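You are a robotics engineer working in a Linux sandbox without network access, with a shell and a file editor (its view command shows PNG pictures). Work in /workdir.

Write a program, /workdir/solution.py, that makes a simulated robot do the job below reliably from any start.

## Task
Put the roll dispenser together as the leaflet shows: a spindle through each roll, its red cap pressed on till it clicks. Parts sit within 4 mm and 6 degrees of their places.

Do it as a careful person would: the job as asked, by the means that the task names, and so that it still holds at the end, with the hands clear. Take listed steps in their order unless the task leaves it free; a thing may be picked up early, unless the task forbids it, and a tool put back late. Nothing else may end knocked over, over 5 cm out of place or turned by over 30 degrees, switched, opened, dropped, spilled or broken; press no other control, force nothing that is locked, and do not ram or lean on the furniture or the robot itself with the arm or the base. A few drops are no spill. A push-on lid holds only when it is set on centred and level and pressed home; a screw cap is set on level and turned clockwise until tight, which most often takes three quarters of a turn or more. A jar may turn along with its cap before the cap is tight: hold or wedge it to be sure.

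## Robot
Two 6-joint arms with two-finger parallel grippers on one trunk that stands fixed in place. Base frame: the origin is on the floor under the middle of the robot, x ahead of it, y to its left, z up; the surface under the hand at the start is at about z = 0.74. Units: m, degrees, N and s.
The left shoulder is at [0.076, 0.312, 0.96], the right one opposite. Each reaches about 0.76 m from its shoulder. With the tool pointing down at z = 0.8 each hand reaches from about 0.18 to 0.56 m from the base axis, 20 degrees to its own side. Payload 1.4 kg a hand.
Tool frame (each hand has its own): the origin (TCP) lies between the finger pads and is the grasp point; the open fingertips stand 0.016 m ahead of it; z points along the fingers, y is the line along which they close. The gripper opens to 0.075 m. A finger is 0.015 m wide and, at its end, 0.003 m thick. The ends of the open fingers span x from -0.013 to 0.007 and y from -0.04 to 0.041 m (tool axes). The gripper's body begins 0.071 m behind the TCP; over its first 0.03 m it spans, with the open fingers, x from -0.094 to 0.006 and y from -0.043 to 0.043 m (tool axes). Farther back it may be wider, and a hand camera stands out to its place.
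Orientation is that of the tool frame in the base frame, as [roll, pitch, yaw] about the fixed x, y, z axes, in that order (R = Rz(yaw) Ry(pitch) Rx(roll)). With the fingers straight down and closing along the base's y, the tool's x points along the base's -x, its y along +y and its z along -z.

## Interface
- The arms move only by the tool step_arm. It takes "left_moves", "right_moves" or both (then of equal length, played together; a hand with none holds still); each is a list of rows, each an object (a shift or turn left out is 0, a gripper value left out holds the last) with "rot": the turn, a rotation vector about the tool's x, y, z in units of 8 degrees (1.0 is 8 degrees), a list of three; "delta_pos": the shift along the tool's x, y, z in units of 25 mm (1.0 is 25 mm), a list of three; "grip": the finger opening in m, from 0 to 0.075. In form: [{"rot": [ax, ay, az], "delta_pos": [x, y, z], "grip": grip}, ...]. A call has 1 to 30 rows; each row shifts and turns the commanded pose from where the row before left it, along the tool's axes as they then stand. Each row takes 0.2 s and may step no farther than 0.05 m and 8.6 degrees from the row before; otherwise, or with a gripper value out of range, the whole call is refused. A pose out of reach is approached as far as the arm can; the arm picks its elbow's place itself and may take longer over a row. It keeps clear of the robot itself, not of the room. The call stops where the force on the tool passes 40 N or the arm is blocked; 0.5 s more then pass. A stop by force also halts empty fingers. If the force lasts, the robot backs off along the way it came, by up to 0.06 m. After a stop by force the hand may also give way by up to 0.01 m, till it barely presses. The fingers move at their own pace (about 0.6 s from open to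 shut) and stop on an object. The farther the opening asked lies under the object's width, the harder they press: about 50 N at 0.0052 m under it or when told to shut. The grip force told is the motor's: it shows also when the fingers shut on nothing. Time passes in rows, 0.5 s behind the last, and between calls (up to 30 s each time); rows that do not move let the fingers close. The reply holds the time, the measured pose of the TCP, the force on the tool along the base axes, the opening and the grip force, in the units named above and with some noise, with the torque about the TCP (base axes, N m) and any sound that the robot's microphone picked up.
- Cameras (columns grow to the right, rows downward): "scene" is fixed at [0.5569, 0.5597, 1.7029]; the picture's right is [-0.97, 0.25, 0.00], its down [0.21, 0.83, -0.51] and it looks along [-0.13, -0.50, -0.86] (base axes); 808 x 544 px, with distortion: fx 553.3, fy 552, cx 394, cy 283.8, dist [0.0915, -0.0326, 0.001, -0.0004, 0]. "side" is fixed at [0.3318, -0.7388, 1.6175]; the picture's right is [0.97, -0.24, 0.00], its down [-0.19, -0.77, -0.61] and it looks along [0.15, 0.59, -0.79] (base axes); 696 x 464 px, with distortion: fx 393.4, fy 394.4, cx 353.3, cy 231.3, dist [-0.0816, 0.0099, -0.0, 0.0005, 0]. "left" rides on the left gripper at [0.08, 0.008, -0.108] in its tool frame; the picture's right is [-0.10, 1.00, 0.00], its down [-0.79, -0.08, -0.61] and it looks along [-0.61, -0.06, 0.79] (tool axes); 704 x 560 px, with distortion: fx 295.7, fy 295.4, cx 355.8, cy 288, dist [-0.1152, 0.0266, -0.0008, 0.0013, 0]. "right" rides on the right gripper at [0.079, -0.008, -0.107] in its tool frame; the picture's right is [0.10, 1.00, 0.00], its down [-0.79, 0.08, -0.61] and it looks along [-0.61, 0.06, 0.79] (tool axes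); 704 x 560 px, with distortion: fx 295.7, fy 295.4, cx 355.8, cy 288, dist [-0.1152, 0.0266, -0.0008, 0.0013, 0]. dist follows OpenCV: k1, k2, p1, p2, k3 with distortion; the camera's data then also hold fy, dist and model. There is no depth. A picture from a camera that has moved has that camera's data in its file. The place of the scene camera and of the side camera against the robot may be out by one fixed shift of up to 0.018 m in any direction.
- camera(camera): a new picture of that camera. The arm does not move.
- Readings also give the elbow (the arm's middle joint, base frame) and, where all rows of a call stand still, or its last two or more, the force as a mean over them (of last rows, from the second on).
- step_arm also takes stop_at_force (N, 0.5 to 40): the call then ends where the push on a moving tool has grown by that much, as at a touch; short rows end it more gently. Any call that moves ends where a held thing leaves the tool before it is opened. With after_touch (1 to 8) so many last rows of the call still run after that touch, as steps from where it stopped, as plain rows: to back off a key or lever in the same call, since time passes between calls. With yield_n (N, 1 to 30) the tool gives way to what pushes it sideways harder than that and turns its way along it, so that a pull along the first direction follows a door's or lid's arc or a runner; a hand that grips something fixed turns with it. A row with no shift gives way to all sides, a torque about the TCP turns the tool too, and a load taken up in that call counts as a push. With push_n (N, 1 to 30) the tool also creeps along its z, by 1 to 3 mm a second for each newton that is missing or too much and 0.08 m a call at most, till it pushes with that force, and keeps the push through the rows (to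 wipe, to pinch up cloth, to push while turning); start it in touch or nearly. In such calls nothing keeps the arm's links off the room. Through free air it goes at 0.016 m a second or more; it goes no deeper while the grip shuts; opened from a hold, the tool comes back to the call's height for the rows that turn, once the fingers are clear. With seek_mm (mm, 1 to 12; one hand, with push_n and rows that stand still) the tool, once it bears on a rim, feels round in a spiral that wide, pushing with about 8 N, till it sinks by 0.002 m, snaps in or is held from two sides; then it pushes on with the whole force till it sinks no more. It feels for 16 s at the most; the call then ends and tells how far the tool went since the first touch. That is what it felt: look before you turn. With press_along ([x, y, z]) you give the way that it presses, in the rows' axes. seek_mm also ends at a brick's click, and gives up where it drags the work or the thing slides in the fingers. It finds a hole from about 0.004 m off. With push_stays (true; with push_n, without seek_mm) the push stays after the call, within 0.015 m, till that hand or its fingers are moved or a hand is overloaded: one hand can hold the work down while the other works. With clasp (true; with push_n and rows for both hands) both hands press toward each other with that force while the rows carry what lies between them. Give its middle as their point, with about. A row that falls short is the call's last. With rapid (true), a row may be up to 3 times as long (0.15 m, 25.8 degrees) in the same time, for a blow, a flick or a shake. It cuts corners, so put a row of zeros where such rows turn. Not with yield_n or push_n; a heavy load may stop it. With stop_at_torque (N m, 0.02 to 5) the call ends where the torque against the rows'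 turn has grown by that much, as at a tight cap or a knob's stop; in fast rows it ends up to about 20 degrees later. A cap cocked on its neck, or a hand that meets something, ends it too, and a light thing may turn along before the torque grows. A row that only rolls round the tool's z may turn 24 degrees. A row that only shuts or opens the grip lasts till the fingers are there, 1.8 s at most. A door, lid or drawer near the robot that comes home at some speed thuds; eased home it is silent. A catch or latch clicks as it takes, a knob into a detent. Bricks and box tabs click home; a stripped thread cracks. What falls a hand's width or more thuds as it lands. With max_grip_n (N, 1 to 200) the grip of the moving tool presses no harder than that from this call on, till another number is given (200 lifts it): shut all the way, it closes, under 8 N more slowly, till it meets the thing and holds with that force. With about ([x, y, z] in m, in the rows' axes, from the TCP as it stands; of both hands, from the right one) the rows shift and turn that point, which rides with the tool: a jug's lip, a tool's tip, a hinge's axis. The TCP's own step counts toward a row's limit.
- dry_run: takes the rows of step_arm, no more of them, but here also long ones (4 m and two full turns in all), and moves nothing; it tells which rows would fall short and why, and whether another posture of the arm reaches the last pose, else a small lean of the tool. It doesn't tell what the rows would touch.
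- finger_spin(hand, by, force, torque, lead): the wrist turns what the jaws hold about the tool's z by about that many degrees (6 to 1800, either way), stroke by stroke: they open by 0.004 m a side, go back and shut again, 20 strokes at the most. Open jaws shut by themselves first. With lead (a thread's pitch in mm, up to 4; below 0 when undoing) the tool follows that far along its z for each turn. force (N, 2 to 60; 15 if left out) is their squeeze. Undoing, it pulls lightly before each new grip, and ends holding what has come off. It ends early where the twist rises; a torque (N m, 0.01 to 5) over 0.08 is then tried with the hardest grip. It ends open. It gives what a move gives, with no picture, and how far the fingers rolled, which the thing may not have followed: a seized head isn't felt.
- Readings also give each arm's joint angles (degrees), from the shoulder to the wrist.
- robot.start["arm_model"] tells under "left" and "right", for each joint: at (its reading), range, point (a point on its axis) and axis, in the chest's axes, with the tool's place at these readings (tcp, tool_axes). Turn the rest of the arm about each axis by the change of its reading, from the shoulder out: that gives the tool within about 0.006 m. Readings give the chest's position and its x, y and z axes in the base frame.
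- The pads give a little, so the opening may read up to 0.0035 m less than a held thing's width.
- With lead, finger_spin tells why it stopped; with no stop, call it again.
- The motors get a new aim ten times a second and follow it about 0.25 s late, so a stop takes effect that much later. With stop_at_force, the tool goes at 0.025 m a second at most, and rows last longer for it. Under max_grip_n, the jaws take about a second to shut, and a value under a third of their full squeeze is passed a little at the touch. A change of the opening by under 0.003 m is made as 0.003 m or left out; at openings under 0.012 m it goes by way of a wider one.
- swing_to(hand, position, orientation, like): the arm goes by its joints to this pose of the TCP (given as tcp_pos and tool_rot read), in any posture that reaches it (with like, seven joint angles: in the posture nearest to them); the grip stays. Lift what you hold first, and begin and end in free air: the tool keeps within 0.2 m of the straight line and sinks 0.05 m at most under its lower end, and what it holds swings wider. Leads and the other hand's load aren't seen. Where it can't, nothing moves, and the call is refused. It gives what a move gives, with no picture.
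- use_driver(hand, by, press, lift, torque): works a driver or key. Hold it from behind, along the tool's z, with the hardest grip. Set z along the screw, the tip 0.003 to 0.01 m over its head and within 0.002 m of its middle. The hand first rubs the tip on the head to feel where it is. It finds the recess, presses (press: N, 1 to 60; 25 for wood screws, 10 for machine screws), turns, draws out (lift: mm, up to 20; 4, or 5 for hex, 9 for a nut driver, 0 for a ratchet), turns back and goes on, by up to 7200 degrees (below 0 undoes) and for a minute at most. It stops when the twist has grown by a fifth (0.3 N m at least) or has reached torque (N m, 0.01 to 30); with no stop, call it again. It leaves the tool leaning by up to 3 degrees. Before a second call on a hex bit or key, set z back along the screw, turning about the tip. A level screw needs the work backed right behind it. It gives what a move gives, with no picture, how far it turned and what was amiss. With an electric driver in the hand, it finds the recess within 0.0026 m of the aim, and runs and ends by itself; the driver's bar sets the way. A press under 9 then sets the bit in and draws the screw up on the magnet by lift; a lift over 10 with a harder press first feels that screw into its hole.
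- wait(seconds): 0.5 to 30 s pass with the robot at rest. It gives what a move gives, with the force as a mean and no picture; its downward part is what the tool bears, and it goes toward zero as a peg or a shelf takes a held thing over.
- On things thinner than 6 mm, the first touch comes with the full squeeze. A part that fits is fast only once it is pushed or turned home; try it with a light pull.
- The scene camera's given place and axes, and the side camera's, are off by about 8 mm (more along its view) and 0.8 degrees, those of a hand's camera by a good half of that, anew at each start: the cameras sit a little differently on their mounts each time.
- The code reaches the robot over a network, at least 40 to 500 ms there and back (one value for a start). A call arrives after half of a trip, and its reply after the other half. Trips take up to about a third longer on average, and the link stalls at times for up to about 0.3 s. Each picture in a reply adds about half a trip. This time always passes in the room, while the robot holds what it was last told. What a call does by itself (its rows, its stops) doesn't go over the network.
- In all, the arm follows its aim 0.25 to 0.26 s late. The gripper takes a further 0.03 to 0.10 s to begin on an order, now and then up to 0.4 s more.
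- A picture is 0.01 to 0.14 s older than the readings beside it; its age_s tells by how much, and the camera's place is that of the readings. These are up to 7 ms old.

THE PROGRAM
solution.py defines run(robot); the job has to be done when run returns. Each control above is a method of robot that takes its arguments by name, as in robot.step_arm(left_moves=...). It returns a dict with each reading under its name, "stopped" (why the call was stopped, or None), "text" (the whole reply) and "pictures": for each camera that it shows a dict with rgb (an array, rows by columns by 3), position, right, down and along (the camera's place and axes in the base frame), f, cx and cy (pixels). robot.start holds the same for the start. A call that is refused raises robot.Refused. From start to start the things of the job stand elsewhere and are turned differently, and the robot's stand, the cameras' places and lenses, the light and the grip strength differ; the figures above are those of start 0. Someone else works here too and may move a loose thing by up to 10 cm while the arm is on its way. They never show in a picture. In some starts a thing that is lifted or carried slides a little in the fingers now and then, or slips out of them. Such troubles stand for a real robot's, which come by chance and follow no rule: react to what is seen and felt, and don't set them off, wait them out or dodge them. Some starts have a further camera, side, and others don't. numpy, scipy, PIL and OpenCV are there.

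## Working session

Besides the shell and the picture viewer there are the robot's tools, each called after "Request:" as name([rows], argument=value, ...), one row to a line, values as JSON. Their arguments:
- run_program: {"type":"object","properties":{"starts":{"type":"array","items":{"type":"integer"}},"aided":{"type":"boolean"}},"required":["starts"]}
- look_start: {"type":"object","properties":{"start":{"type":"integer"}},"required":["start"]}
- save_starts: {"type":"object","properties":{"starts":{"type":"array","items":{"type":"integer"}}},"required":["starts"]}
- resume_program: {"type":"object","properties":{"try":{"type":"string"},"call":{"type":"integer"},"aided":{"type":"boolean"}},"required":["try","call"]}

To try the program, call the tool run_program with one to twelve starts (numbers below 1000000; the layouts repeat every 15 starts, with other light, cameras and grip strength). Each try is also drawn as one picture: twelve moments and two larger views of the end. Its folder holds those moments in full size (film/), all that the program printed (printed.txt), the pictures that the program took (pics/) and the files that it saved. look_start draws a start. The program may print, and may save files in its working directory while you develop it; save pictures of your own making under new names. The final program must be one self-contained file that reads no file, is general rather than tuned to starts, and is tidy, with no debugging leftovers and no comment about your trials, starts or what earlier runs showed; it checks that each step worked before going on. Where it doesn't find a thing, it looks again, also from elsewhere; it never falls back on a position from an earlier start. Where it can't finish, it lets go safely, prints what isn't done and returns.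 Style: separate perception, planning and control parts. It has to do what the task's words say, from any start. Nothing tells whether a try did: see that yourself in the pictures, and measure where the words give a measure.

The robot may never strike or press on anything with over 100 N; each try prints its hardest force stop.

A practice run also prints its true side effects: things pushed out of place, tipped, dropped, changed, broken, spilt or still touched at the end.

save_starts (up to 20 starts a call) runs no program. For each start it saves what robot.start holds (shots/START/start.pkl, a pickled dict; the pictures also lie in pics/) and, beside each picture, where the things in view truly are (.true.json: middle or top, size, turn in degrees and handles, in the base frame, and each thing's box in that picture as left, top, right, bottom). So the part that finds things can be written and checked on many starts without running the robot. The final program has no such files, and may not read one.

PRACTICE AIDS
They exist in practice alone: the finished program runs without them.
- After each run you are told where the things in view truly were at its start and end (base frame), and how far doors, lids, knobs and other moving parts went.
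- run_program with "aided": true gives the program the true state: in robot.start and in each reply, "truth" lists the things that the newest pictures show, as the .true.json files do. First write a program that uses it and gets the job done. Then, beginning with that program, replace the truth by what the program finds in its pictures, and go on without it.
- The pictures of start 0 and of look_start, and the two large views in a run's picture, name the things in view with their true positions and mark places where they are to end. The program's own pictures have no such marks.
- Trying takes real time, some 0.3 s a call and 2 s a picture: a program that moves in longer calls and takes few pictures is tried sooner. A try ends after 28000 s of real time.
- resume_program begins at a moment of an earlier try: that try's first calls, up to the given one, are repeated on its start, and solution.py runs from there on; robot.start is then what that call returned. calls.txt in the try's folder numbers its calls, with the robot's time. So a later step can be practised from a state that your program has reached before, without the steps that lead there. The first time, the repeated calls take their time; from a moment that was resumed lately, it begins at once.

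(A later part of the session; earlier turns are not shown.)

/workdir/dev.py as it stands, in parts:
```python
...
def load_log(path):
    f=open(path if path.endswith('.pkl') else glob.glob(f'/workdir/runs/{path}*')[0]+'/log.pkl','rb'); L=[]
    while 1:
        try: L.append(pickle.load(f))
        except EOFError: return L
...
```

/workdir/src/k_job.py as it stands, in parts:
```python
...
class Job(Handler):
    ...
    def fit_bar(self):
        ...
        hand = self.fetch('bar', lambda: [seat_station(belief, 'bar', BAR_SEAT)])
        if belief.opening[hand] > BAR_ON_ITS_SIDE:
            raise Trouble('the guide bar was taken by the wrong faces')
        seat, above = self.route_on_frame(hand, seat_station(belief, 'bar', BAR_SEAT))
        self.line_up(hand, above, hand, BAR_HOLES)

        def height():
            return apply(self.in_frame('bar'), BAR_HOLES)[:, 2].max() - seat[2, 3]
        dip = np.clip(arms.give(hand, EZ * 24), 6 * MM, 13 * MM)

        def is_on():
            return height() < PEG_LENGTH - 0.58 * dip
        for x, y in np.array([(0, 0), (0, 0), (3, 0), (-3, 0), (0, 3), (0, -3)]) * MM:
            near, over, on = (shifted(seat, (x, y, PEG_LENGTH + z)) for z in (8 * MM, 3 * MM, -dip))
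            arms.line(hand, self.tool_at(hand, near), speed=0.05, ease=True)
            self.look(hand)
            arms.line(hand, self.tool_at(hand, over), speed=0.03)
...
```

View /workdir/runs/036_start160/film.png

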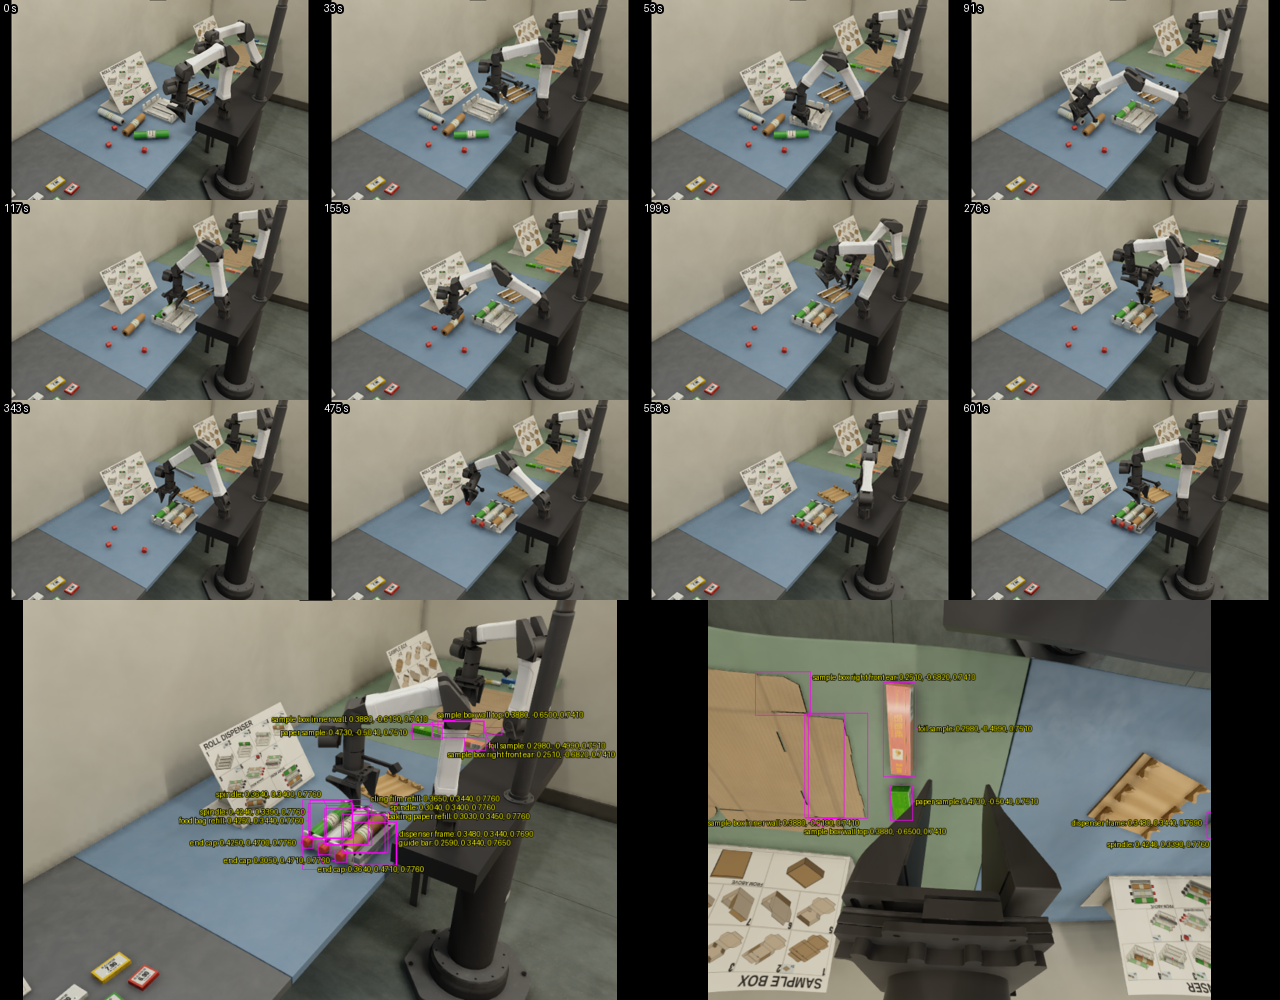

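```bash
cd /workdir && sed -i 's/dip = np.clip(arms.give(hand, EZ \* 24), 6 \* MM, 13 \* MM)/dip = np.clip(arms.give(hand, EZ * 14), 8.5 * MM, 13 * MM)/' src/k_job.py && grep "LOOK left by confirm\|LOOK left by look_at" runs/036_start160/trace.txt | tail -6 | cut -c1-200; python3 - <<'E'
from dev import *
L=load_log('036_start160')
for k,(n,kw,r) in enumerate(L):
    if n=='camera' and k>250:
        print(k,kw['camera'],[(t['centre'],t['yaw'],{a:b for a,b in t.items() if a not in ('name','centre','yaw','box','size')}) for t in r['truth'] if t['name']=='end cap'][:3])
E
```

```text
371 LOOK left by confirm 0.6s frame:9,-3,1/0 green:9,-3,0/0 white:8,-3,0/0 brown:9,-4,0/1 c1:9,-3,-1/179 c2:8,-3,0/-175 c3:9,-2,0/0
387 LOOK left by confirm 0.2s rest:8,-5,0/0 bar:9,-3,0/0
405 LOOK left by confirm 0.6s frame:9,-3,1/0 green:10,-3,0/-1 white:9,-3,1/-1 brown:9,-3,0/0 bar:9,-4,0/0
407 LOOK left by confirm 0.7s frame:9,-3,1/-1 green:10,-4,0/-1 white:9,-3,1/-1 brown:9,-4,0/0 bar:9,-4,0/-1 c2:9,-3,0/-175
414 LOOK left by confirm 0.6s frame:9,-3,1/-1 green:9,-4,0/-1 white:9,-4,0/-1 brown:9,-4,0/0 bar:9,-3,0/-1
416 LOOK left by look_at 0.6s frame:9,-3,1/0 rest:9,-5,0/0 green:9,-3,0/-1 white:9,-3,0/-1 brown:9,-3,0/0 bar:9,-3,0/-1 s2:9,-4,1/0 c1:10,-3,0/179 c2:9,-3,0/-175
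253 left [([0.427, 0.493, 0.777], 0.0, {'tilt': 90, 'foot_top_z': [0.76, 0.795]}), ([0.521, 0.765, 0.754], -18.0, {'tilt': 90, 'foot_top_z': [0.738, 0.77]}), ([0.597, 0.634, 0.754], -19.0, {'tilt': 90, 'foot_top_z': [0.738, 0.77]})]
268 left [([0.425, 0.47, 0.776], 0.0, {'tilt': 90, 'foot_top_z': [0.759, 0.793]}), ([0.521, 0.765, 0.754], -18.0, {'tilt': 90, 'foot_top_z': [0.738, 0.77]}), ([0.597, 0.634, 0.754], -19.0, {'tilt': 90, 'foot_top_z': [0.738, 0.77]})]
270 left [([0.425, 0.47, 0.776], 0.0, {'tilt': 90, 'foot_top_z': [0.759, 0.793]}), ([0.521, 0.765, 0.754], -18.0, {'tilt': 90, 'foot_top_z': [0.738, 0.77]}), ([0.597, 0.634, 0.754], -19.0, {'tilt': 90, 'foot_top_z': [0.738, 0.77]})]
278 left [([0.425, 0.47, 0.776], 0.0, {'tilt': 90, 'foot_top_z': [0.759, 0.793]}), ([0.521, 0.765, 0.754], -18.0, {'tilt': 90, 'foot_top_z': [0.738, 0.77]}), ([0.542, 0.364, 0.804], 0.0, {'tilt': 90, 'foot_top_z': [0.786, 0.821]})]
283 left [([0.425, 0.47, 0.776], 0.0, {'tilt': 90, 'foot_top_z': [0.759, 0.793]}), ([0.521, 0.765, 0.754], -18.0, {'tilt': 90, 'foot_top_z': [0.738, 0.77]}), ([0.538, 0.363, 0.754], -180.0, {'tilt': 90, 'foot_top_z': [0.739, 0.769]})]
285 left [([0.425, 0.47, 0.776], 0.0, {'tilt': 90, 'foot_top_z': [0.759, 0.793]}), ([0.521, 0.765, 0.754], -18.0, {'tilt': 90, 'foot_top_z': [0.738, 0.77]}), ([0.538, 0.363, 0.754], -180.0, {'tilt': 90, 'foot_top_z': [0.739, 0.769]})]
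295 right [([0.425, 0.47, 0.776], 0.0, {'tilt': 90, 'foot_top_z': [0.759, 0.793]}), ([0.521, 0.765, 0.754], -18.0, {'tilt': 90, 'foot_top_z': [0.738, 0.77]}), ([0.367, 0.497, 0.811], 180.0, {'tilt': 90, 'foot_top_z': [0.796, 0.826]})]
304 left [([0.425, 0.47, 0.776], 0.0, {'tilt': 90, 'foot_top_z': [0.759, 0.793]}), ([0.521, 0.765, 0.754], -18.0, {'tilt': 90, 'foot_top_z': [0.738, 0.77]}), ([0.365, 0.495, 0.779], 179.0, {'tilt': 90, 'foot_top_z': [0.764, 0.793]})]
321 left [([0.425, 0.47, 0.776], 0.0, {'tilt': 90, 'foot_top_z': [0.759, 0.793]}), ([0.521, 0.765, 0.754], -18.0, {'tilt': 90, 'foot_top_z': [0.738, 0.77]}), ([0.364, 0.47, 0.776], 180.0, {'tilt': 90, 'foot_top_z': [0.761, 0.791]})]
323 left [([0.425, 0.47, 0.776], 0.0, {'tilt': 90, 'foot_top_z': [0.759, 0.793]}), ([0.521, 0.765, 0.754], -18.0, {'tilt': 90, 'foot_top_z': [0.738, 0.77]}), ([0.364, 0.47, 0.776], 180.0, {'tilt': 90, 'foot_top_z': [0.761, 0.791]})]
330 left [([0.425, 0.47, 0.776], 0.0, {'tilt': 90, 'foot_top_z': [0.759, 0.793]}), ([0.542, 0.361, 0.806], 0.0, {'tilt': 90, 'foot_top_z': [0.788, 0.823]}), ([0.364, 0.47, 0.776], 180.0, {'tilt': 90, 'foot_top_z': [0.761, 0.791]})]
332 left [([0.425, 0.47, 0.776], 0.0, {'tilt': 90, 'foot_top_z': [0.759, 0.793]}), ([0.542, 0.361, 0.806], 0.0, {'tilt': 90, 'foot_top_z': [0.788, 0.823]}), ([0.364, 0.47, 0.776], 180.0, {'tilt': 90, 'foot_top_z': [0.761, 0.791]})]
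337 left [([0.425, 0.47, 0.776], 0.0, {'tilt': 90, 'foot_top_z': [0.759, 0.793]}), ([0.538, 0.362, 0.754], -180.0, {'tilt': 90, 'foot_top_z': [0.74, 0.768]}), ([0.364, 0.47, 0.776], 180.0, {'tilt': 90, 'foot_top_z': [0.761, 0.791]})]
339 left [([0.425, 0.47, 0.776], 0.0, {'tilt': 90, 'foot_top_z': [0.759, 0.793]}), ([0.538, 0.362, 0.754], -180.0, {'tilt': 90, 'foot_top_z': [0.74, 0.768]}), ([0.364, 0.47, 0.776], 180.0, {'tilt': 90, 'foot_top_z': [0.761, 0.791]})]
348 right [([0.425, 0.47, 0.776], 0.0, {'tilt': 90, 'foot_top_z': [0.759, 0.793]}), ([0.305, 0.495, 0.81], 162.0, {'tilt': 90, 'foot_top_z': [0.796, 0.824]}), ([0.364, 0.47, 0.776], 180.0, {'tilt': 90, 'foot_top_z': [0.761, 0.791]})]
354 left [([0.425, 0.47, 0.776], 0.0, {'tilt': 90, 'foot_top_z': [0.759, 0.793]}), ([0.305, 0.496, 0.778], 166.0, {'tilt': 90, 'foot_top_z': [0.764, 0.792]}), ([0.364, 0.47, 0.776], 180.0, {'tilt': 90, 'foot_top_z': [0.761, 0.791]})]
371 left [([0.425, 0.47, 0.776], 0.0, {'tilt': 90, 'foot_top_z': [0.759, 0.793]}), ([0.305, 0.471, 0.776], 175.0, {'tilt': 90, 'foot_top_z': [0.762, 0.79]}), ([0.364, 0.471, 0.776], 180.0, {'tilt': 90, 'foot_top_z': [0.761, 0.791]})]
373 right [([0.425, 0.47, 0.776], 0.0, {'tilt': 90, 'foot_top_z': [0.759, 0.793]}), ([0.305, 0.471, 0.776], 175.0, {'tilt': 90, 'foot_top_z': [0.762, 0.79]}), ([0.364, 0.471, 0.776], 180.0, {'tilt': 90, 'foot_top_z': [0.761, 0.791]})]
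379 right [([0.425, 0.47, 0.776], 0.0, {'tilt': 90, 'foot_top_z': [0.759, 0.793]}), ([0.305, 0.471, 0.776], 175.0, {'tilt': 90, 'foot_top_z': [0.762, 0.79]}), ([0.364, 0.471, 0.776], 180.0, {'tilt': 90, 'foot_top_z': [0.761, 0.791]})]
384 right [([0.425, 0.47, 0.776], 0.0, {'tilt': 90, 'foot_top_z': [0.759, 0.793]}), ([0.305, 0.471, 0.776], 175.0, {'tilt': 90, 'foot_top_z': [0.762, 0.79]}), ([0.364, 0.471, 0.776], 180.0, {'tilt': 90, 'foot_top_z': [0.761, 0.791]})]
387 left [([0.425, 0.47, 0.776], 0.0, {'tilt': 90, 'foot_top_z': [0.759, 0.793]}), ([0.305, 0.471, 0.776], 175.0, {'tilt': 90, 'foot_top_z': [0.762, 0.79]}), ([0.364, 0.471, 0.776], 180.0, {'tilt': 90, 'foot_top_z': [0.761, 0.791]})]
393 left [([0.425, 0.47, 0.776], 0.0, {'tilt': 90, 'foot_top_z': [0.759, 0.793]}), ([0.305, 0.471, 0.776], 175.0, {'tilt': 90, 'foot_top_z': [0.762, 0.79]}), ([0.364, 0.471, 0.776], 180.0, {'tilt': 90, 'foot_top_z': [0.761, 0.791]})]
396 left [([0.425, 0.47, 0.776], 0.0, {'tilt': 90, 'foot_top_z': [0.759, 0.793]}), ([0.305, 0.471, 0.776], 175.0, {'tilt': 90, 'foot_top_z': [0.762, 0.79]}), ([0.364, 0.471, 0.776], 180.0, {'tilt': 90, 'foot_top_z': [0.761, 0.791]})]
402 left [([0.425, 0.47, 0.776], 0.0, {'tilt': 90, 'foot_top_z': [0.759, 0.793]}), ([0.305, 0.471, 0.776], 175.0, {'tilt': 90, 'foot_top_z': [0.762, 0.79]}), ([0.364, 0.471, 0.776], 180.0, {'tilt': 90, 'foot_top_z': [0.761, 0.791]})]
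405 left [([0.425, 0.47, 0.776], 0.0, {'tilt': 90, 'foot_top_z': [0.759, 0.793]}), ([0.305, 0.471, 0.776], 175.0, {'tilt': 90, 'foot_top_z': [0.762, 0.79]}), ([0.364, 0.471, 0.776], 180.0, {'tilt': 90, 'foot_top_z': [0.761, 0.791]})]
407 left [([0.425, 0.47, 0.776], 0.0, {'tilt': 90, 'foot_top_z': [0.759, 0.793]}), ([0.305, 0.471, 0.776], 175.0, {'tilt': 90, 'foot_top_z': [0.762, 0.79]}), ([0.364, 0.471, 0.776], 180.0, {'tilt': 90, 'foot_top_z': [0.761, 0.791]})]
414 left [([0.425, 0.47, 0.776], 0.0, {'tilt': 90, 'foot_top_z': [0.759, 0.793]}), ([0.305, 0.471, 0.776], 175.0, {'tilt': 90, 'foot_top_z': [0.762, 0.79]}), ([0.364, 0.471, 0.776], 180.0, {'tilt': 90, 'foot_top_z': [0.761, 0.791]})]
416 left [([0.425, 0.47, 0.776], 0.0, {'tilt': 90, 'foot_top_z': [0.759, 0.793]}), ([0.305, 0.471, 0.776], 175.0, {'tilt': 90, 'foot_top_z': [0.762, 0.79]}), ([0.364, 0.471, 0.776], 180.0, {'tilt': 90, 'foot_top_z': [0.761, 0.791]})]
418 scene [([0.425, 0.47, 0.776], 0.0, {'tilt': 90, 'foot_top_z': [0.759, 0.793]}), ([0.305, 0.471, 0.776], 175.0, {'tilt': 90, 'foot_top_z': [0.762, 0.79]}), ([0.364, 0.471, 0.776], 180.0, {'tilt': 90, 'foot_top_z': [0.761, 0.791]})]
419 side [([0.425, 0.47, 0.776], 0.0, {'tilt': 90, 'foot_top_z': [0.759, 0.793]}), ([0.305, 0.471, 0.776], 175.0, {'tilt': 90, 'foot_top_z': [0.762, 0.79]}), ([0.364, 0.471, 0.776], 180.0, {'tilt': 90, 'foot_top_z': [0.761, 0.791]})]
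```

```bash
cd /workdir && ls && wc -l src/*.py && cat build.py && cat fall.sh
```

```text
a.txt
a0.pkl
a0.txt
a1.pkl
a1.txt
a2.txt
b.txt
b2.txt
build.py
c1.txt
c2.txt
chk.py
crop.py
dev.py
e1.py
e2.py
e3.py
e4.py
e5.py
e6.py
e7.py
e8.py
e9.py
ed.py
ends
ends_012_start32.pkl
ends_012_start33.pkl
f0.txt
f0_old.txt
f1.txt
f1_old.txt
fake.py
fall.sh
fallen
finger.pkl
fit4b.pkl
fj1.txt
lg.py
mont.py
mount2.pkl
o0.txt
o1.txt
old
pics
pk.py
pr.py
pr2.py
pv.py
recA.txt
recB.txt
res_012_start32.pkl
res_012_start33.pkl
rl.py
runs
shots
solution.py
sp.pkl
src
start0
stops.py
t1.py
t10.py
t11.py
t12.py
t13.py
t14.py
t15.py
t16.py
t17.py
t18.py
t19.py
t2.py
t20.py
t21.py
t22.py
t23.py
t24.py
t25.py
t26.py
t27.py
t28.py
t29.py
t3.py
t30.py
t31.py
t32.py
t33.py
t34.py
t35.py
t36.py
t37.py
t38.py
t39.py
t4.py
t40.py
t41.py
t42.py
t43.py
t44.py
t45.py
t46.py
t47.py
t48.py
t49.py
t5.py
t50.py
t51.py
t52.py
t53.py
t54.py
t55.py
t56.py
t57.py
t58.py
t59.py
t6.py
t60.py
t61.py
t62.py
t63.py
t64.py
t65.py
t66.py
t67.py
t68.py
t69.py
t7.py
t70.py
t71.py
t72.py
t73.py
t74.py
t75.py
t76.py
t77.py
t78.py
t8.py
t80.py
t81.py
t82.py
t83.py
t84.py
t85.py
t86.py
t87.py
t87b.py
t88.py
t89.py
t9.py
t90.py
t91.py
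t92.py
t93.py
t94.py
t95.py
top.py
tops.pkl
tr.py
v
zoom.py
   135 src/a_geom.py
    81 src/b_kin.py
   287 src/c_shape.py
   233 src/d_belief.py
   210 src/e_view.py
   519 src/f_eyes.py
   259 src/g_plan.py
   347 src/h_work.py
   205 src/i_arms.py
   304 src/j_hands.py
   500 src/k_job.py
     2 src/l_run.py
   105 src/x_dev.py
    11 src/y_drop.py
    15 src/y_pull.py
    19 src/z_exp134.py
    18 src/z_exp155.py
  3250 total
import sys,glob
files=sorted(glob.glob('/workdir/src/[a-w]_*.py'))+['/workdir/src/'+a for a in sys.argv[1:]]
open('/workdir/solution.py','w').write('\n\n'.join(open(f).read().strip('\n')+'\n' for f in files))
compile(open('/workdir/solution.py').read(),'solution.py','exec')
#!/bin/bash
# usage: fall.sh [jitter]
j=${1:-0}
(python3 fake.py 0 0.$j 2.$j 4.$j 6.$j 8.$j 10.$j 12.$j > f0.txt 2>&1 ) & python3 fake.py 0 1.$j 3.$j 5.$j 7.$j 9.$j 11.$j 13.$j 14.$j > f1.txt 2>&1; wait; grep -hv "put together" f0.txt f1.txt | cut -c1-330 | uniq -c
```

```bash
cd /workdir && cat src/k_job.py
```

```text
# ======================================================================================
# The job
# ======================================================================================
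MOST_STEPS, MOST_FAILURES = 70, 6
# How far a part may lie off its place: at first, and in the end. The part of the frame's weight that a hand bears.
WELL_PLACED, JUST_PLACED, FRAME_SHARE = 2.5 * MM, 3.2 * MM, 7.5
# The forces that press a cap on, and the share of them that bears down to keep the spindle in its slots.
PRESSES, HARD_PRESSES, PRESS_DIP = (4, 8, 12, 16, 19, 22, 25, 28, 31), (32, 36, 40), 0.22
# Drawn back this far, a spindle leaves too little of its tip for the cap; and this far, it leaves the far slot.
TIP_TOO_SHORT, TIP_INSIDE = 11 * MM, 20 * MM
SPINDLE_ENDS = ((-SPINDLE_HALF, 0, 0), (KNOB_FACE, 0, 0))
BAR_HOLES, PEG_LENGTH = ((-0.09, 0, 0), (0.09, 0, 0)), 0.018
# The bar is a little higher than it is wide, which the jaws' opening shows.
BAR_ON_ITS_SIDE = 0.0204
Step = namedtuple('Step', 'title work')


class Job(Handler):
    """Does the leaflet's steps in their order, always the first one that isn't done."""

    def __init__(self, robot):
        super().__init__(robot)
        self.site, self.adjusted = None, dict.fromkeys(ROLLS + SPINDLES, 0)

    def open_steps(self):
        belief = self.belief
        lost = [name for name in ('frame', *belief.fallen) if not belief.knows(name)]
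        steps = [Step(f'finding the {name}', functools.partial(self.find, name)) for name in lost]
        if not self.frame_is_placed():
            steps.append(Step('setting up the frame', self.place_frame))
        for cradle, name in enumerate(ROLLS):
            if not belief.seated([name], cradle):
                steps.append(Step(f'laying in the {name}', functools.partial(self.seat_roll, cradle)))
            steps += self.adjustments(cradle, WELL_PLACED, most_tries=3)
        for names, work in ((SPINDLES, self.fit_spindle), (CAPS, self.fit_cap)):
            steps += [Step(f'fitting {name}', work) for name in names[3 - len(self.open_cradles(names)):]]
        if belief.parent.get('bar') != 'frame':
            steps.append(Step('fitting the guide bar', self.fit_bar))
        return steps + [step for cradle in range(3) for step in self.adjustments(cradle, JUST_PLACED)]

    def off_place(self, cradle, limit):
        """The roll or the spindle of a cradle, where it lies farther than this from its place along the axis."""
        belief = self.belief
        roll, spindle = belief.seated([ROLLS[cradle]], cradle), belief.seated(SPINDLES, cradle)
        return ([roll] * bool(roll and abs(belief.local[roll][0, 3]) > limit)
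                + [spindle] * bool(spindle and belief.local[spindle][0, 3] > SPINDLE_HOME + max(limit, 3 * MM)))

    def adjustments(self, cradle, limit, most_tries=np.inf):
        return [Step(f'bringing the {name} to its place', functools.partial(self.adjust, name, cradle))
                for name in self.off_place(cradle, limit) if self.adjusted[name] < most_tries]

    def open_cradles(self, names):
        return [cradle for cradle in range(3) if not self.belief.seated(names, cradle)]

    def unfitted(self, names):
        """Those of the things that aren't in the frame yet; it looks for one if it knows of none."""
        names = [name for name in names if self.belief.parent.get(name) != 'frame']
        if not names:
            raise Trouble('a part sits in the wrong place on the frame')
        if not any(map(self.belief.knows, names)):
            self.find(names[0])
        return [name for name in names if self.belief.knows(name)]

    def run(self):
        failures, checked = Counter(), False
        self.attempt(self.begin)
        for _ in range(MOST_STEPS):
            steps = self.open_steps()
            step = steps[0] if steps else Step('the last look', self.inspect)
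            if checked and not steps or failures[step.title] >= MOST_FAILURES:
                break
            worked = self.attempt(step.work)
            if not worked:
                failures[step.title] += 1
                self.clear_hands()
                self.attempt(self.take_stock)
            checked = worked and not steps
        self.clear_hands()
        left = dict.fromkeys(step.title for step in self.open_steps())
        print('Not done: ' + ', '.join(left) if left else 'The dispenser is put together.')

    @staticmethod
    def attempt(work, *arguments):
        """Returns whether the work went through; no fault may end the program with the hands in the work."""
        try:
            work(*arguments)
            return True
        except Exception as trouble:
            print(f'Setback: {trouble}')
            return False

    def begin(self):
        for camera in (*self.fixed_cameras, *HANDS):
            picture = self.robot.start['pictures'][camera]
            self.eyes.see(camera, picture, self.arms.reading(camera) if camera in HANDS else None)
        self.look_from_afar()
        self.survey()
        self.look_from_afar()
        self.need('frame', 'rest', *ROLLS, 'bar', *CAPS)

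    def inspect(self):
        self.look_over(self.belief.pose('frame')[:3, 3])
        self.look_from_afar()

    def take_stock(self):
        """After a setback; whatever has fallen then needs a near look."""
        for camera in self.fixed_cameras:
            self.look(camera)
        for name in self.belief.fallen:
            self.belief.forget(name)

    def clear_hands(self):
        """Lets go of what is only held fast, lays down what is carried, and takes the hands out of the way."""
        hands = sorted(HANDS, key=lambda hand: bool(self.belief.load(hand)))
        for action, hand in itertools.product((self.empty_hand, self.park), hands):
            self.attempt(action, hand)

    def empty_hand(self, hand):
        belief, name = self.belief, self.belief.load(hand)
        self.arms.exert({hand: NO_PUSH})
        if name and name != 'frame' and belief.knows('frame'):
            try:
                return self.lay_down(hand, spot_station(belief, name, [belief.pose('frame')]))
            except Trouble:
                name = belief.load(hand)
        if name:
            self.set_down_here(hand, name)
        if name or belief.pose(hand)[2, 3] < TABLE + 0.075:
            self.let_go(hand, float(np.clip(belief.opening[hand] + 0.012, END_RELEASE, OPEN)))
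        return None

    def set_down_here(self, hand, name):
        """Lowers the load till it touches what is under it."""
        belief, start = self.belief, self.belief.pose(hand)
        drop = belief.pose(name)[2, 3] - stance(name)[2, 3]
        belief.let_fall(name)
        for depth in np.arange(0.01, drop + 0.01, 0.01):
            self.arms.line(hand, shifted(start, EZ * -min(depth, drop)), speed=0.05)
            if self.arms.miss(hand, shifted(start, EZ * -min(depth, drop))) > 5 * MM:
                break

    def in_frame(self, name):
        return self.belief.relative(name, 'frame')[0]

    def fix_to_frame(self, name, place):
        self.belief.put(name, 'frame', place, spread((2.5, 1, 1), 0.6))

    def line_up(self, hand, place, camera, points, sag=0.0):
        """Brings the load, which may sag in the fingers by some degrees, to a place on the frame by sight."""
        belief, checked = self.belief, False
        for _ in range(4):
            self.go(hand, self.tool_at(hand, place), beside_other=camera != hand)
            load = belief.load(hand)
            belief.loosen(load, sag ** 2 * grip_play(belief.local[load], (1, 0.1, 0.5), (0.1, 1, 0.25)))
            if not self.look(camera, ['frame']) & {'frame', *belief.children('frame')} and not checked:
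                self.find('frame')
                checked = True
            self.need('frame')
            if self.load_miss(hand, place, points) < 0.008:
                return self.settle_load(hand, place, 1.5 * MM, points)
        raise Trouble(f'the {belief.load(hand)} does not line up with the frame')

    def tool_at(self, hand, place):
        return self.tool_for(hand, self.belief.pose('frame') @ place)

    def load_miss(self, hand, place, points=((0, 0, 0),)):
        """How far the worst of these points of the load is from where the place on the frame would have it."""
        return norm(apply(self.in_frame(self.belief.load(hand)), points) - apply(place, points), axis=1).max()

    def settle_load(self, hand, place, tolerance, points=((0, 0, 0),)):
        held = apply(self.belief.local[self.belief.load(hand)], points)
        self.arms.settle(hand, self.tool_at(hand, place), tolerance, held)

    def feel_for(self, hand, across, is_in):
        """Rubs a load that bears on a rim round in ever wider circles, till it is in."""
        for radius in (2.5 * MM, 4.5 * MM):
            if not is_in():
                tool, angles = self.belief.pose(hand), np.arange(13) * np.pi / 6
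                circle = np.c_[np.cos(angles), np.sin(angles)] @ self.belief.pose('frame')[:3, across].T * radius
                self.arms.line(hand, *(shifted(tool, shift) for shift in circle), tool, speed=0.025)

    def route_on_frame(self, hand, station):
        return inverse(self.belief.pose('frame')) @ self.route(hand, station)

    # ---- the frame ----
    def frame_is_placed(self):
        if self.site is None or not self.belief.knows('frame'):
            return False
        twist = twist_between(self.site, self.belief.pose('frame'))
        return bool(self.belief.children('frame')) or norm(twist[:2]) < 0.03 and abs(twist[5]) < 8 * DEG

    def place_frame(self):
        """Brings the frame nearer to its site, or shifts a thing that is in its way."""
        belief = self.belief
        if self.site is None:
            self.site = belief.pose('frame') if belief.children('frame') else choose_site(belief)
            return
        slide = plan_slide(belief, self.site)
        if slide.in_the_way:
            self.shift(slide.in_the_way[0], slide.way)
            return
        hand = self.take('frame', *FITTING['frame'], lambda: [slide_station(plan_slide(belief, self.site))])
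        slide = plan_slide(belief, self.site)
        grasp = hand and belief.relative(hand, 'frame')[0]
        choice = hand and not slide.in_the_way and keep_grasp(belief, hand, grasp, [slide_station(slide)])
        if not choice:
            self.site = None
            raise Trouble('the frame cannot be slid to its site')
        self.slide_frame(hand, slide_station(slide).places[choice.picks[0], ::-1])

    def slide_frame(self, hand, way):
        """The hand bears most of the weight, while the far edge stays on the table."""
        belief, arms = self.belief, self.arms
        belief.grasped('frame', hand)
        local = belief.local['frame']
        tools = way @ inverse(local)
        arms.exert({hand: Push(EZ * FRAME_SHARE, local[:3, 3] * (0, 0.55, 0))})
        arms.line(hand, *shifted(tools, EZ * 0.003), speed=0.06)
        arms.settle(hand, shifted(tools[-1], EZ * 0.003), 4 * MM, TOOL_POINTS)
        arms.exert({hand: NO_PUSH})
        arms.line(hand, flat_pose(0, 0, tools[-1, 2, 3] - belief.pose(hand)[2, 3], 0) @ belief.pose(hand), ease=True)
        belief.laid_down('frame')
        self.let_go(hand, HOLDS['frame'].opening)
        self.confirm(hand, 'frame')

    # ---- the rolls ----
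    def seat_roll(self, cradle):
        belief, arms, name = self.belief, self.arms, ROLLS[cradle]

        def station():
            return seat_station(belief, name, on_axis(cradle, up=0.002))
        hand = self.fetch(name, lambda: [station()])
        seat, above = self.route_on_frame(hand, station())
        self.line_up(hand, above, hand, ((-0.1, 0, 0), (0.1, 0, 0)))
        for height, speed in ((0.022, 0.06), (0.008, 0.05), (-0.002, 0.04)):
            arms.line(hand, self.tool_at(hand, shifted(seat, EZ * height)), speed=speed)
            if self.load_miss(hand, shifted(seat, EZ * height), ((-0.1, 0, 0), (0.1, 0, 0))) > 9 * MM:
                arms.line(hand, self.tool_at(hand, above))
                raise Trouble(f'the {name} does not go down into its cradle')
        self.leave(hand, name, cradle)

    def leave(self, hand, name, cradle):
        """Lets go of a roll or a spindle that lies in its cradle."""
        x = self.in_frame(name)[0, 3]
        self.fix_to_frame(name, on_axis(cradle, x if name in ROLLS else max(x, SPINDLE_STOP)))
        self.let_go(hand, ROLL_RELEASE if name in ROLLS else END_RELEASE)
        self.confirm(hand, name)

    def adjust(self, name, cradle):
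        """Moves a roll or a spindle along its cradle."""
        belief = self.belief
        self.adjusted[name] += 1
        if name in SPINDLES and belief.local[name][0, 3] > TIP_INSIDE:
            self.refit_spindle(name, cradle)
        elif hand := self.take(name, *FITTING[name], lambda: []):
            way = belief.pose('frame')[:3, 0] * ((0.0 if name in ROLLS else SPINDLE_STOP) - belief.local[name][0, 3])
            belief.grasped(name, hand)
            tool = shifted(belief.pose(hand), way + EZ * 0.5 * MM)
            self.arms.line(hand, tool, speed=0.02)
            self.arms.settle(hand, tool, 1 * MM if name in ROLLS else 2 * MM)
            self.leave(hand, name, cradle)
        if name in self.off_place(cradle, JUST_PLACED):
            raise Trouble(f'the {name} is not at its place yet')

    # ---- the spindles ----
    def choose_part(self, names, station):
        """The part and the cradle that go together most easily; where none do, it makes room."""
        belief = self.belief
        for _ in range(4):
            parts = self.unfitted(names)
            pairs = list(itertools.product(parts, self.open_cradles(names)))
            choices = [choose_grasp(belief, *FITTING[name], [pick_station(belief, name), station(belief, name, cradle)])
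                       for name, cradle in pairs]
            if any(choices):
                return min(zip(choices, pairs), key=lambda entry: entry[0].cost if entry[0] else np.inf)[1]
            frame = belief.pose('frame')
            movable = loose_things(belief) + belief.children('rest')
            blocking = [name for name in movable if in_lanes(belief, frame, name)]
            targets = [station(belief, parts[0], cradle) for cradle in self.open_cradles(names)]
            targets = [target for target in targets if choose_grasp(belief, *FITTING[parts[0]], [target])]
            if targets:
                self.shift(parts[0], [frame], targets[:1])
            elif blocking:
                self.shift(blocking[0], [frame])
        raise Trouble(f'the {names[0].split()[0]}s cannot be brought to the frame')

    def fit_spindle(self):
        belief = self.belief
        name, cradle = self.choose_part(SPINDLES, lane_station)
        self.fetch(name, lambda: [lane_station(belief, name, cradle)])
        self.thread(name, cradle)

    def refit_spindle(self, name, cradle):
        if self.take(name, *FITTING[name], lambda: [lane_station(self.belief, name, cradle)]):
            self.belief.grasped(name, 'right')
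            self.draw_out(self.lane(name, cradle))
            self.thread(name, cradle)

    def lane(self, name, cradle):
        return Lane(*self.route_on_frame('right', lane_station(self.belief, name, cradle)))

    def thread(self, name, cradle):
        """Puts the spindle in the right hand through the walls' slots and its roll."""
        belief = self.belief
        for aside in (0, 15, -15, 0):
            lane, through = self.lane(name, cradle), False
            self.aim_spindle(lane, aside)
            try:
                through = self.enter(lane) and self.push_home(lane)
            finally:
                if not through and belief.load('right'):
                    self.draw_out(lane)
            if through:
                belief.loosen(ROLLS[cradle], spread((3, 0, 0), 0))
                belief.loosen('frame', lying(2, 0.7))
                return self.leave('right', name, cradle)
        raise Trouble('the spindle does not go through its roll')

    def aim_spindle(self, lane, aside):
        """The left hand's camera finds the tip from the caps' side, then across its last view, till two views agree."""
        belief, name = self.belief, self.belief.load('right')

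        def rays(azimuths, tilts):
            return downward(heading(belief.pose('frame')) + np.array(azimuths) * DEG, tilts)
        if not (self.watch_tip(lane, rays((aside - 10, aside, aside + 10), (48, 55, 62)))
                or self.watch_tip(lane, rays(range(-40, 41, 20), (40, 50, 60, 68)))):
            raise Trouble('the left hand finds no place to watch from')
        self.line_up('right', lane.raised, 'left', SPINDLE_ENDS, sag=4)
        for _ in range(3):
            tip = apply(belief.local[name], SPINDLE_ENDS[0])
            last = unit(apply(belief.pose('right'), tip) - belief.pose('camera left')[:3, 3])
            others = rays(range(-90, 91, 15), (12, 24, 36, 48))
            if self.watch_tip(lane, others[others @ last < np.cos(27 * DEG)]):
                self.line_up('right', lane.raised, 'left', SPINDLE_ENDS)
            if norm(apply(belief.local[name], SPINDLE_ENDS[0]) - tip) < 6 * MM:
                break

    def watch_tip(self, lane, rays):
        """Returns whether the left hand found a view along one of the rays, clear of the right hand's way."""
        belief = self.belief
        points = [*apply(lane.raised, SPINDLE_ENDS), *lattice((0, WALL), CRADLES, [AXIS_HEIGHT])]
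        places = lane.home, lane.before_far_slot, lane.deep, lane.midway, lane.raised
        targets, tools = apply(belief.pose('frame'), points), [self.tool_at('right', place) for place in places]
        postures = belief.joints_for('right', [*tools, backed(tools[0], HOVER), belief.pose('right')])[0]
        view = plan_view(belief, ['left'], targets, rays, (0.22, 0.26, 0.3), postures)
        if view:
            self.go(*view, OPEN, beside_other=True)
        return view is not None

    def slide(self, place, speed=0.025):
        """Moves the spindle; returns whether it got there. Where its tip bumps, the hand lags and nods."""
        try:
            self.arms.line('right', self.tool_at('right', place), speed=speed)
        except Crowded:
            self.park('left')
            self.arms.line('right', self.tool_at('right', place), speed=speed)
        tip, knob = apply(self.in_frame(self.belief.load('right')), SPINDLE_ENDS) - apply(place, SPINDLE_ENDS)
        return knob[0] < 4.5 * MM and abs(tip[1]) < 8 * MM and tip[2] > -8 * MM

    def enter(self, lane):
        """Returns whether the tip went through the near wall and along the roll's core."""
        self.slide(lane.start, 0.05)
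        self.settle_load('right', lane.start, 1.5 * MM, SPINDLE_ENDS)
        return (all(map(self.slide, (lane.in_slot, lane.sunk, lane.at_core, lane.entered)))
                and all(self.slide(place, 0.06) for place in (lane.midway, lane.deep, lane.before_far_slot)))

    def push_home(self, lane):
        """Returns whether the tip found the far slot; where it bumps, it backs off and aims a little aside."""
        for aside, up in ((0, 0), (0, 4), (3.5, 2), (-3.5, 2), (0, 8), (0, -4)):
            before, *steps = (with_tip_moved(place, np.array([0, aside, up]) * MM) for place in lane[3:0:-1])
            self.settle_load('right', before, 2 * MM, SPINDLE_ENDS)
            if all(map(self.slide, steps)):
                self.slide(shifted(lane.home, EX * (SPINDLE_STOP - SPINDLE_HOME - 0.002)))
                return True
            self.arms.line('right', self.tool_at('right', lane.before_far_slot), speed=0.04, ease=True)
            self.look('left')
        return False

    def draw_out(self, lane):
        x = self.in_frame(self.belief.load('right'))[0, 3]
        places = [place for place in lane[:-2] if place[0, 3] > x] + [lane.start, lane.raised]
        self.arms.line('right', *(self.tool_at('right', place) for place in places), speed=0.06, ease=True)

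    # ---- the caps ----
    def fit_cap(self):
        belief = self.belief
        for name in self.unfitted(CAPS):
            self.tell_mouth(name)
        name, cradle = self.choose_part(CAPS, cap_station)
        spindle = belief.seated(SPINDLES, cradle)
        self.fetch(name, lambda: [cap_station(belief, name, cradle)])
        if self.in_frame(name)[0, 3] > CAP_START:
            self.go('left', self.tool_at('left', self.route_on_frame('left', cap_station(belief, name, cradle))[-1]))
        self.hold_knob(spindle)
        clicked = self.press_cap(name, cradle, spindle)
        self.let_go('right', END_RELEASE)
        belief.loosen('frame', lying(6, 2))
        if not clicked:
            belief.mouth_votes[name] = 0.0
            raise Trouble('the cap does not click on')
        self.confirm('left', name)

    def hold_knob(self, spindle):
        """The right hand holds the spindle against the push."""
        belief = self.belief
        ready = self.approach(spindle, lambda _: any_grasp(belief, *FITTING[spindle], [pick_station(belief, spindle)]))
        if ready is None:
            raise Trouble('the right hand cannot reach the knob')
        if self.in_frame(spindle)[0, 3] > TIP_TOO_SHORT:
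            raise Trouble(f'the {spindle} does not stand out far enough for its cap')
        self.close_in(*ready, spindle)
        belief.loosen(spindle, spread((1, 0.7, 0.7), 0.3))

    def press_cap(self, name, cradle, spindle):
        """Returns whether the cap clicked on; the left hand has then let go of it."""
        belief, arms = self.belief, self.arms
        home, start, above = self.route_on_frame('left', cap_station(belief, name, cradle))
        self.go('left', self.tool_at('left', above), beside_other=True)
        for aside, up in ((0, 0), (0, 0), (0, 3), (0, -3), (3, 0), (-3, 0)):
            arms.line('left', self.tool_at('left', start), speed=0.05, ease=True)
            seen = self.look('left', ['frame'])
            if name not in seen or not seen & {'frame', *belief.children('frame')}:
                break
            x = self.in_frame(spindle)[0, 3]
            tip = on_axis(cradle, x - SPINDLE_HALF)[:3, 3] + np.array([0, aside, up]) * MM
            near, on = (pose(tip + EX * way, home[:3, :3]) for way in (-CAP_HALF - 0.006, -0.001))
            arms.line('left', self.tool_at('left', near), speed=0.03)
            self.settle_load('left', near, 0.8 * MM)
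            if self.push_on(name, on):
                self.fix_to_frame(name, on_axis(cradle, x + CAP_HOME - SPINDLE_HOME))
                self.let_go('left', END_RELEASE)
                return True
            arms.line('left', self.tool_at('left', start), speed=0.05, ease=True)
            arms.drop_stale_lead('left')
            arms.line('left', self.tool_at('left', start), self.tool_at('left', above), speed=0.05)
        arms.line('left', self.tool_at('left', above), speed=0.05)
        return False

    def push_on(self, name, place):
        """Slides the cap onto the tip and presses ever harder; returns whether it clicked.

        The robot keeps up only so much of a push, so the last resort is a short sharp one.
        """
        belief, arms = self.belief, self.arms
        clicks, knob, axis = arms.clicks, belief.pose('right')[:3, 3], belief.pose('frame')[:3, 0]

        def shortfall():
            return place[0, 3] - self.in_frame(name)[0, 3] + (belief.pose('right')[:3, 3] - knob) @ axis

        def pushes(force):
            return {'left': Push((axis - EZ * PRESS_DIP) * force, belief.local[name][:3, 3]),
                    'right': Push((-axis - EZ * PRESS_DIP) * force, np.zeros(3))}

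        def press(*forces):
            if shortfall() < 6.5 * MM:
                for force in forces:
                    if arms.clicks > clicks or arms.exert(pushes(force), sharply=force in HARD_PRESSES):
                        break
                arms.relax()
            return arms.clicks > clicks

        def most(forces, is_possible):
            return max((force for force in forces if is_possible(pushes(force))), default=forces[0])
        arms.line('left', self.tool_at('left', place), speed=0.02)
        self.feel_for('left', [1, 2], lambda: shortfall() < 4.5 * MM)
        return press(*PRESSES) or press(most(PRESSES, arms.can_keep), most(HARD_PRESSES, arms.have_room))

    # ---- the guide bar ----
    def fit_bar(self):
        belief, arms = self.belief, self.arms
        hand = self.fetch('bar', lambda: [seat_station(belief, 'bar', BAR_SEAT)])
        if belief.opening[hand] > BAR_ON_ITS_SIDE:
            raise Trouble('the guide bar was taken by the wrong faces')
        seat, above = self.route_on_frame(hand, seat_station(belief, 'bar', BAR_SEAT))
        self.line_up(hand, above, hand, BAR_HOLES)

        def height():
            return apply(self.in_frame('bar'), BAR_HOLES)[:, 2].max() - seat[2, 3]
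        dip = np.clip(arms.give(hand, EZ * 14), 8.5 * MM, 13 * MM)

        def is_on():
            return height() < PEG_LENGTH - 0.58 * dip
        for x, y in np.array([(0, 0), (0, 0), (3, 0), (-3, 0), (0, 3), (0, -3)]) * MM:
            near, over, on = (shifted(seat, (x, y, PEG_LENGTH + z)) for z in (8 * MM, 3 * MM, -dip))
            arms.line(hand, self.tool_at(hand, near), speed=0.05, ease=True)
            self.look(hand)
            arms.line(hand, self.tool_at(hand, over), speed=0.03)
            self.settle_load(hand, over, 0.8 * MM, BAR_HOLES)
            arms.line(hand, self.tool_at(hand, on), speed=0.025)
            self.feel_for(hand, [0, 1], is_on)
            if is_on():
                arms.line(hand, shifted(belief.pose(hand), EZ * -(height() + 0.002)), speed=0.025)
                self.look(hand)
                if height() < 7 * MM:
                    self.fix_to_frame('bar', BAR_SEAT)
                    self.let_go(hand, BAR_RELEASE)
                    self.confirm(hand, 'bar')
                    return
        arms.line(hand, self.tool_at(hand, above), ease=True)
        raise Trouble('the guide bar does not go onto its pegs')
```

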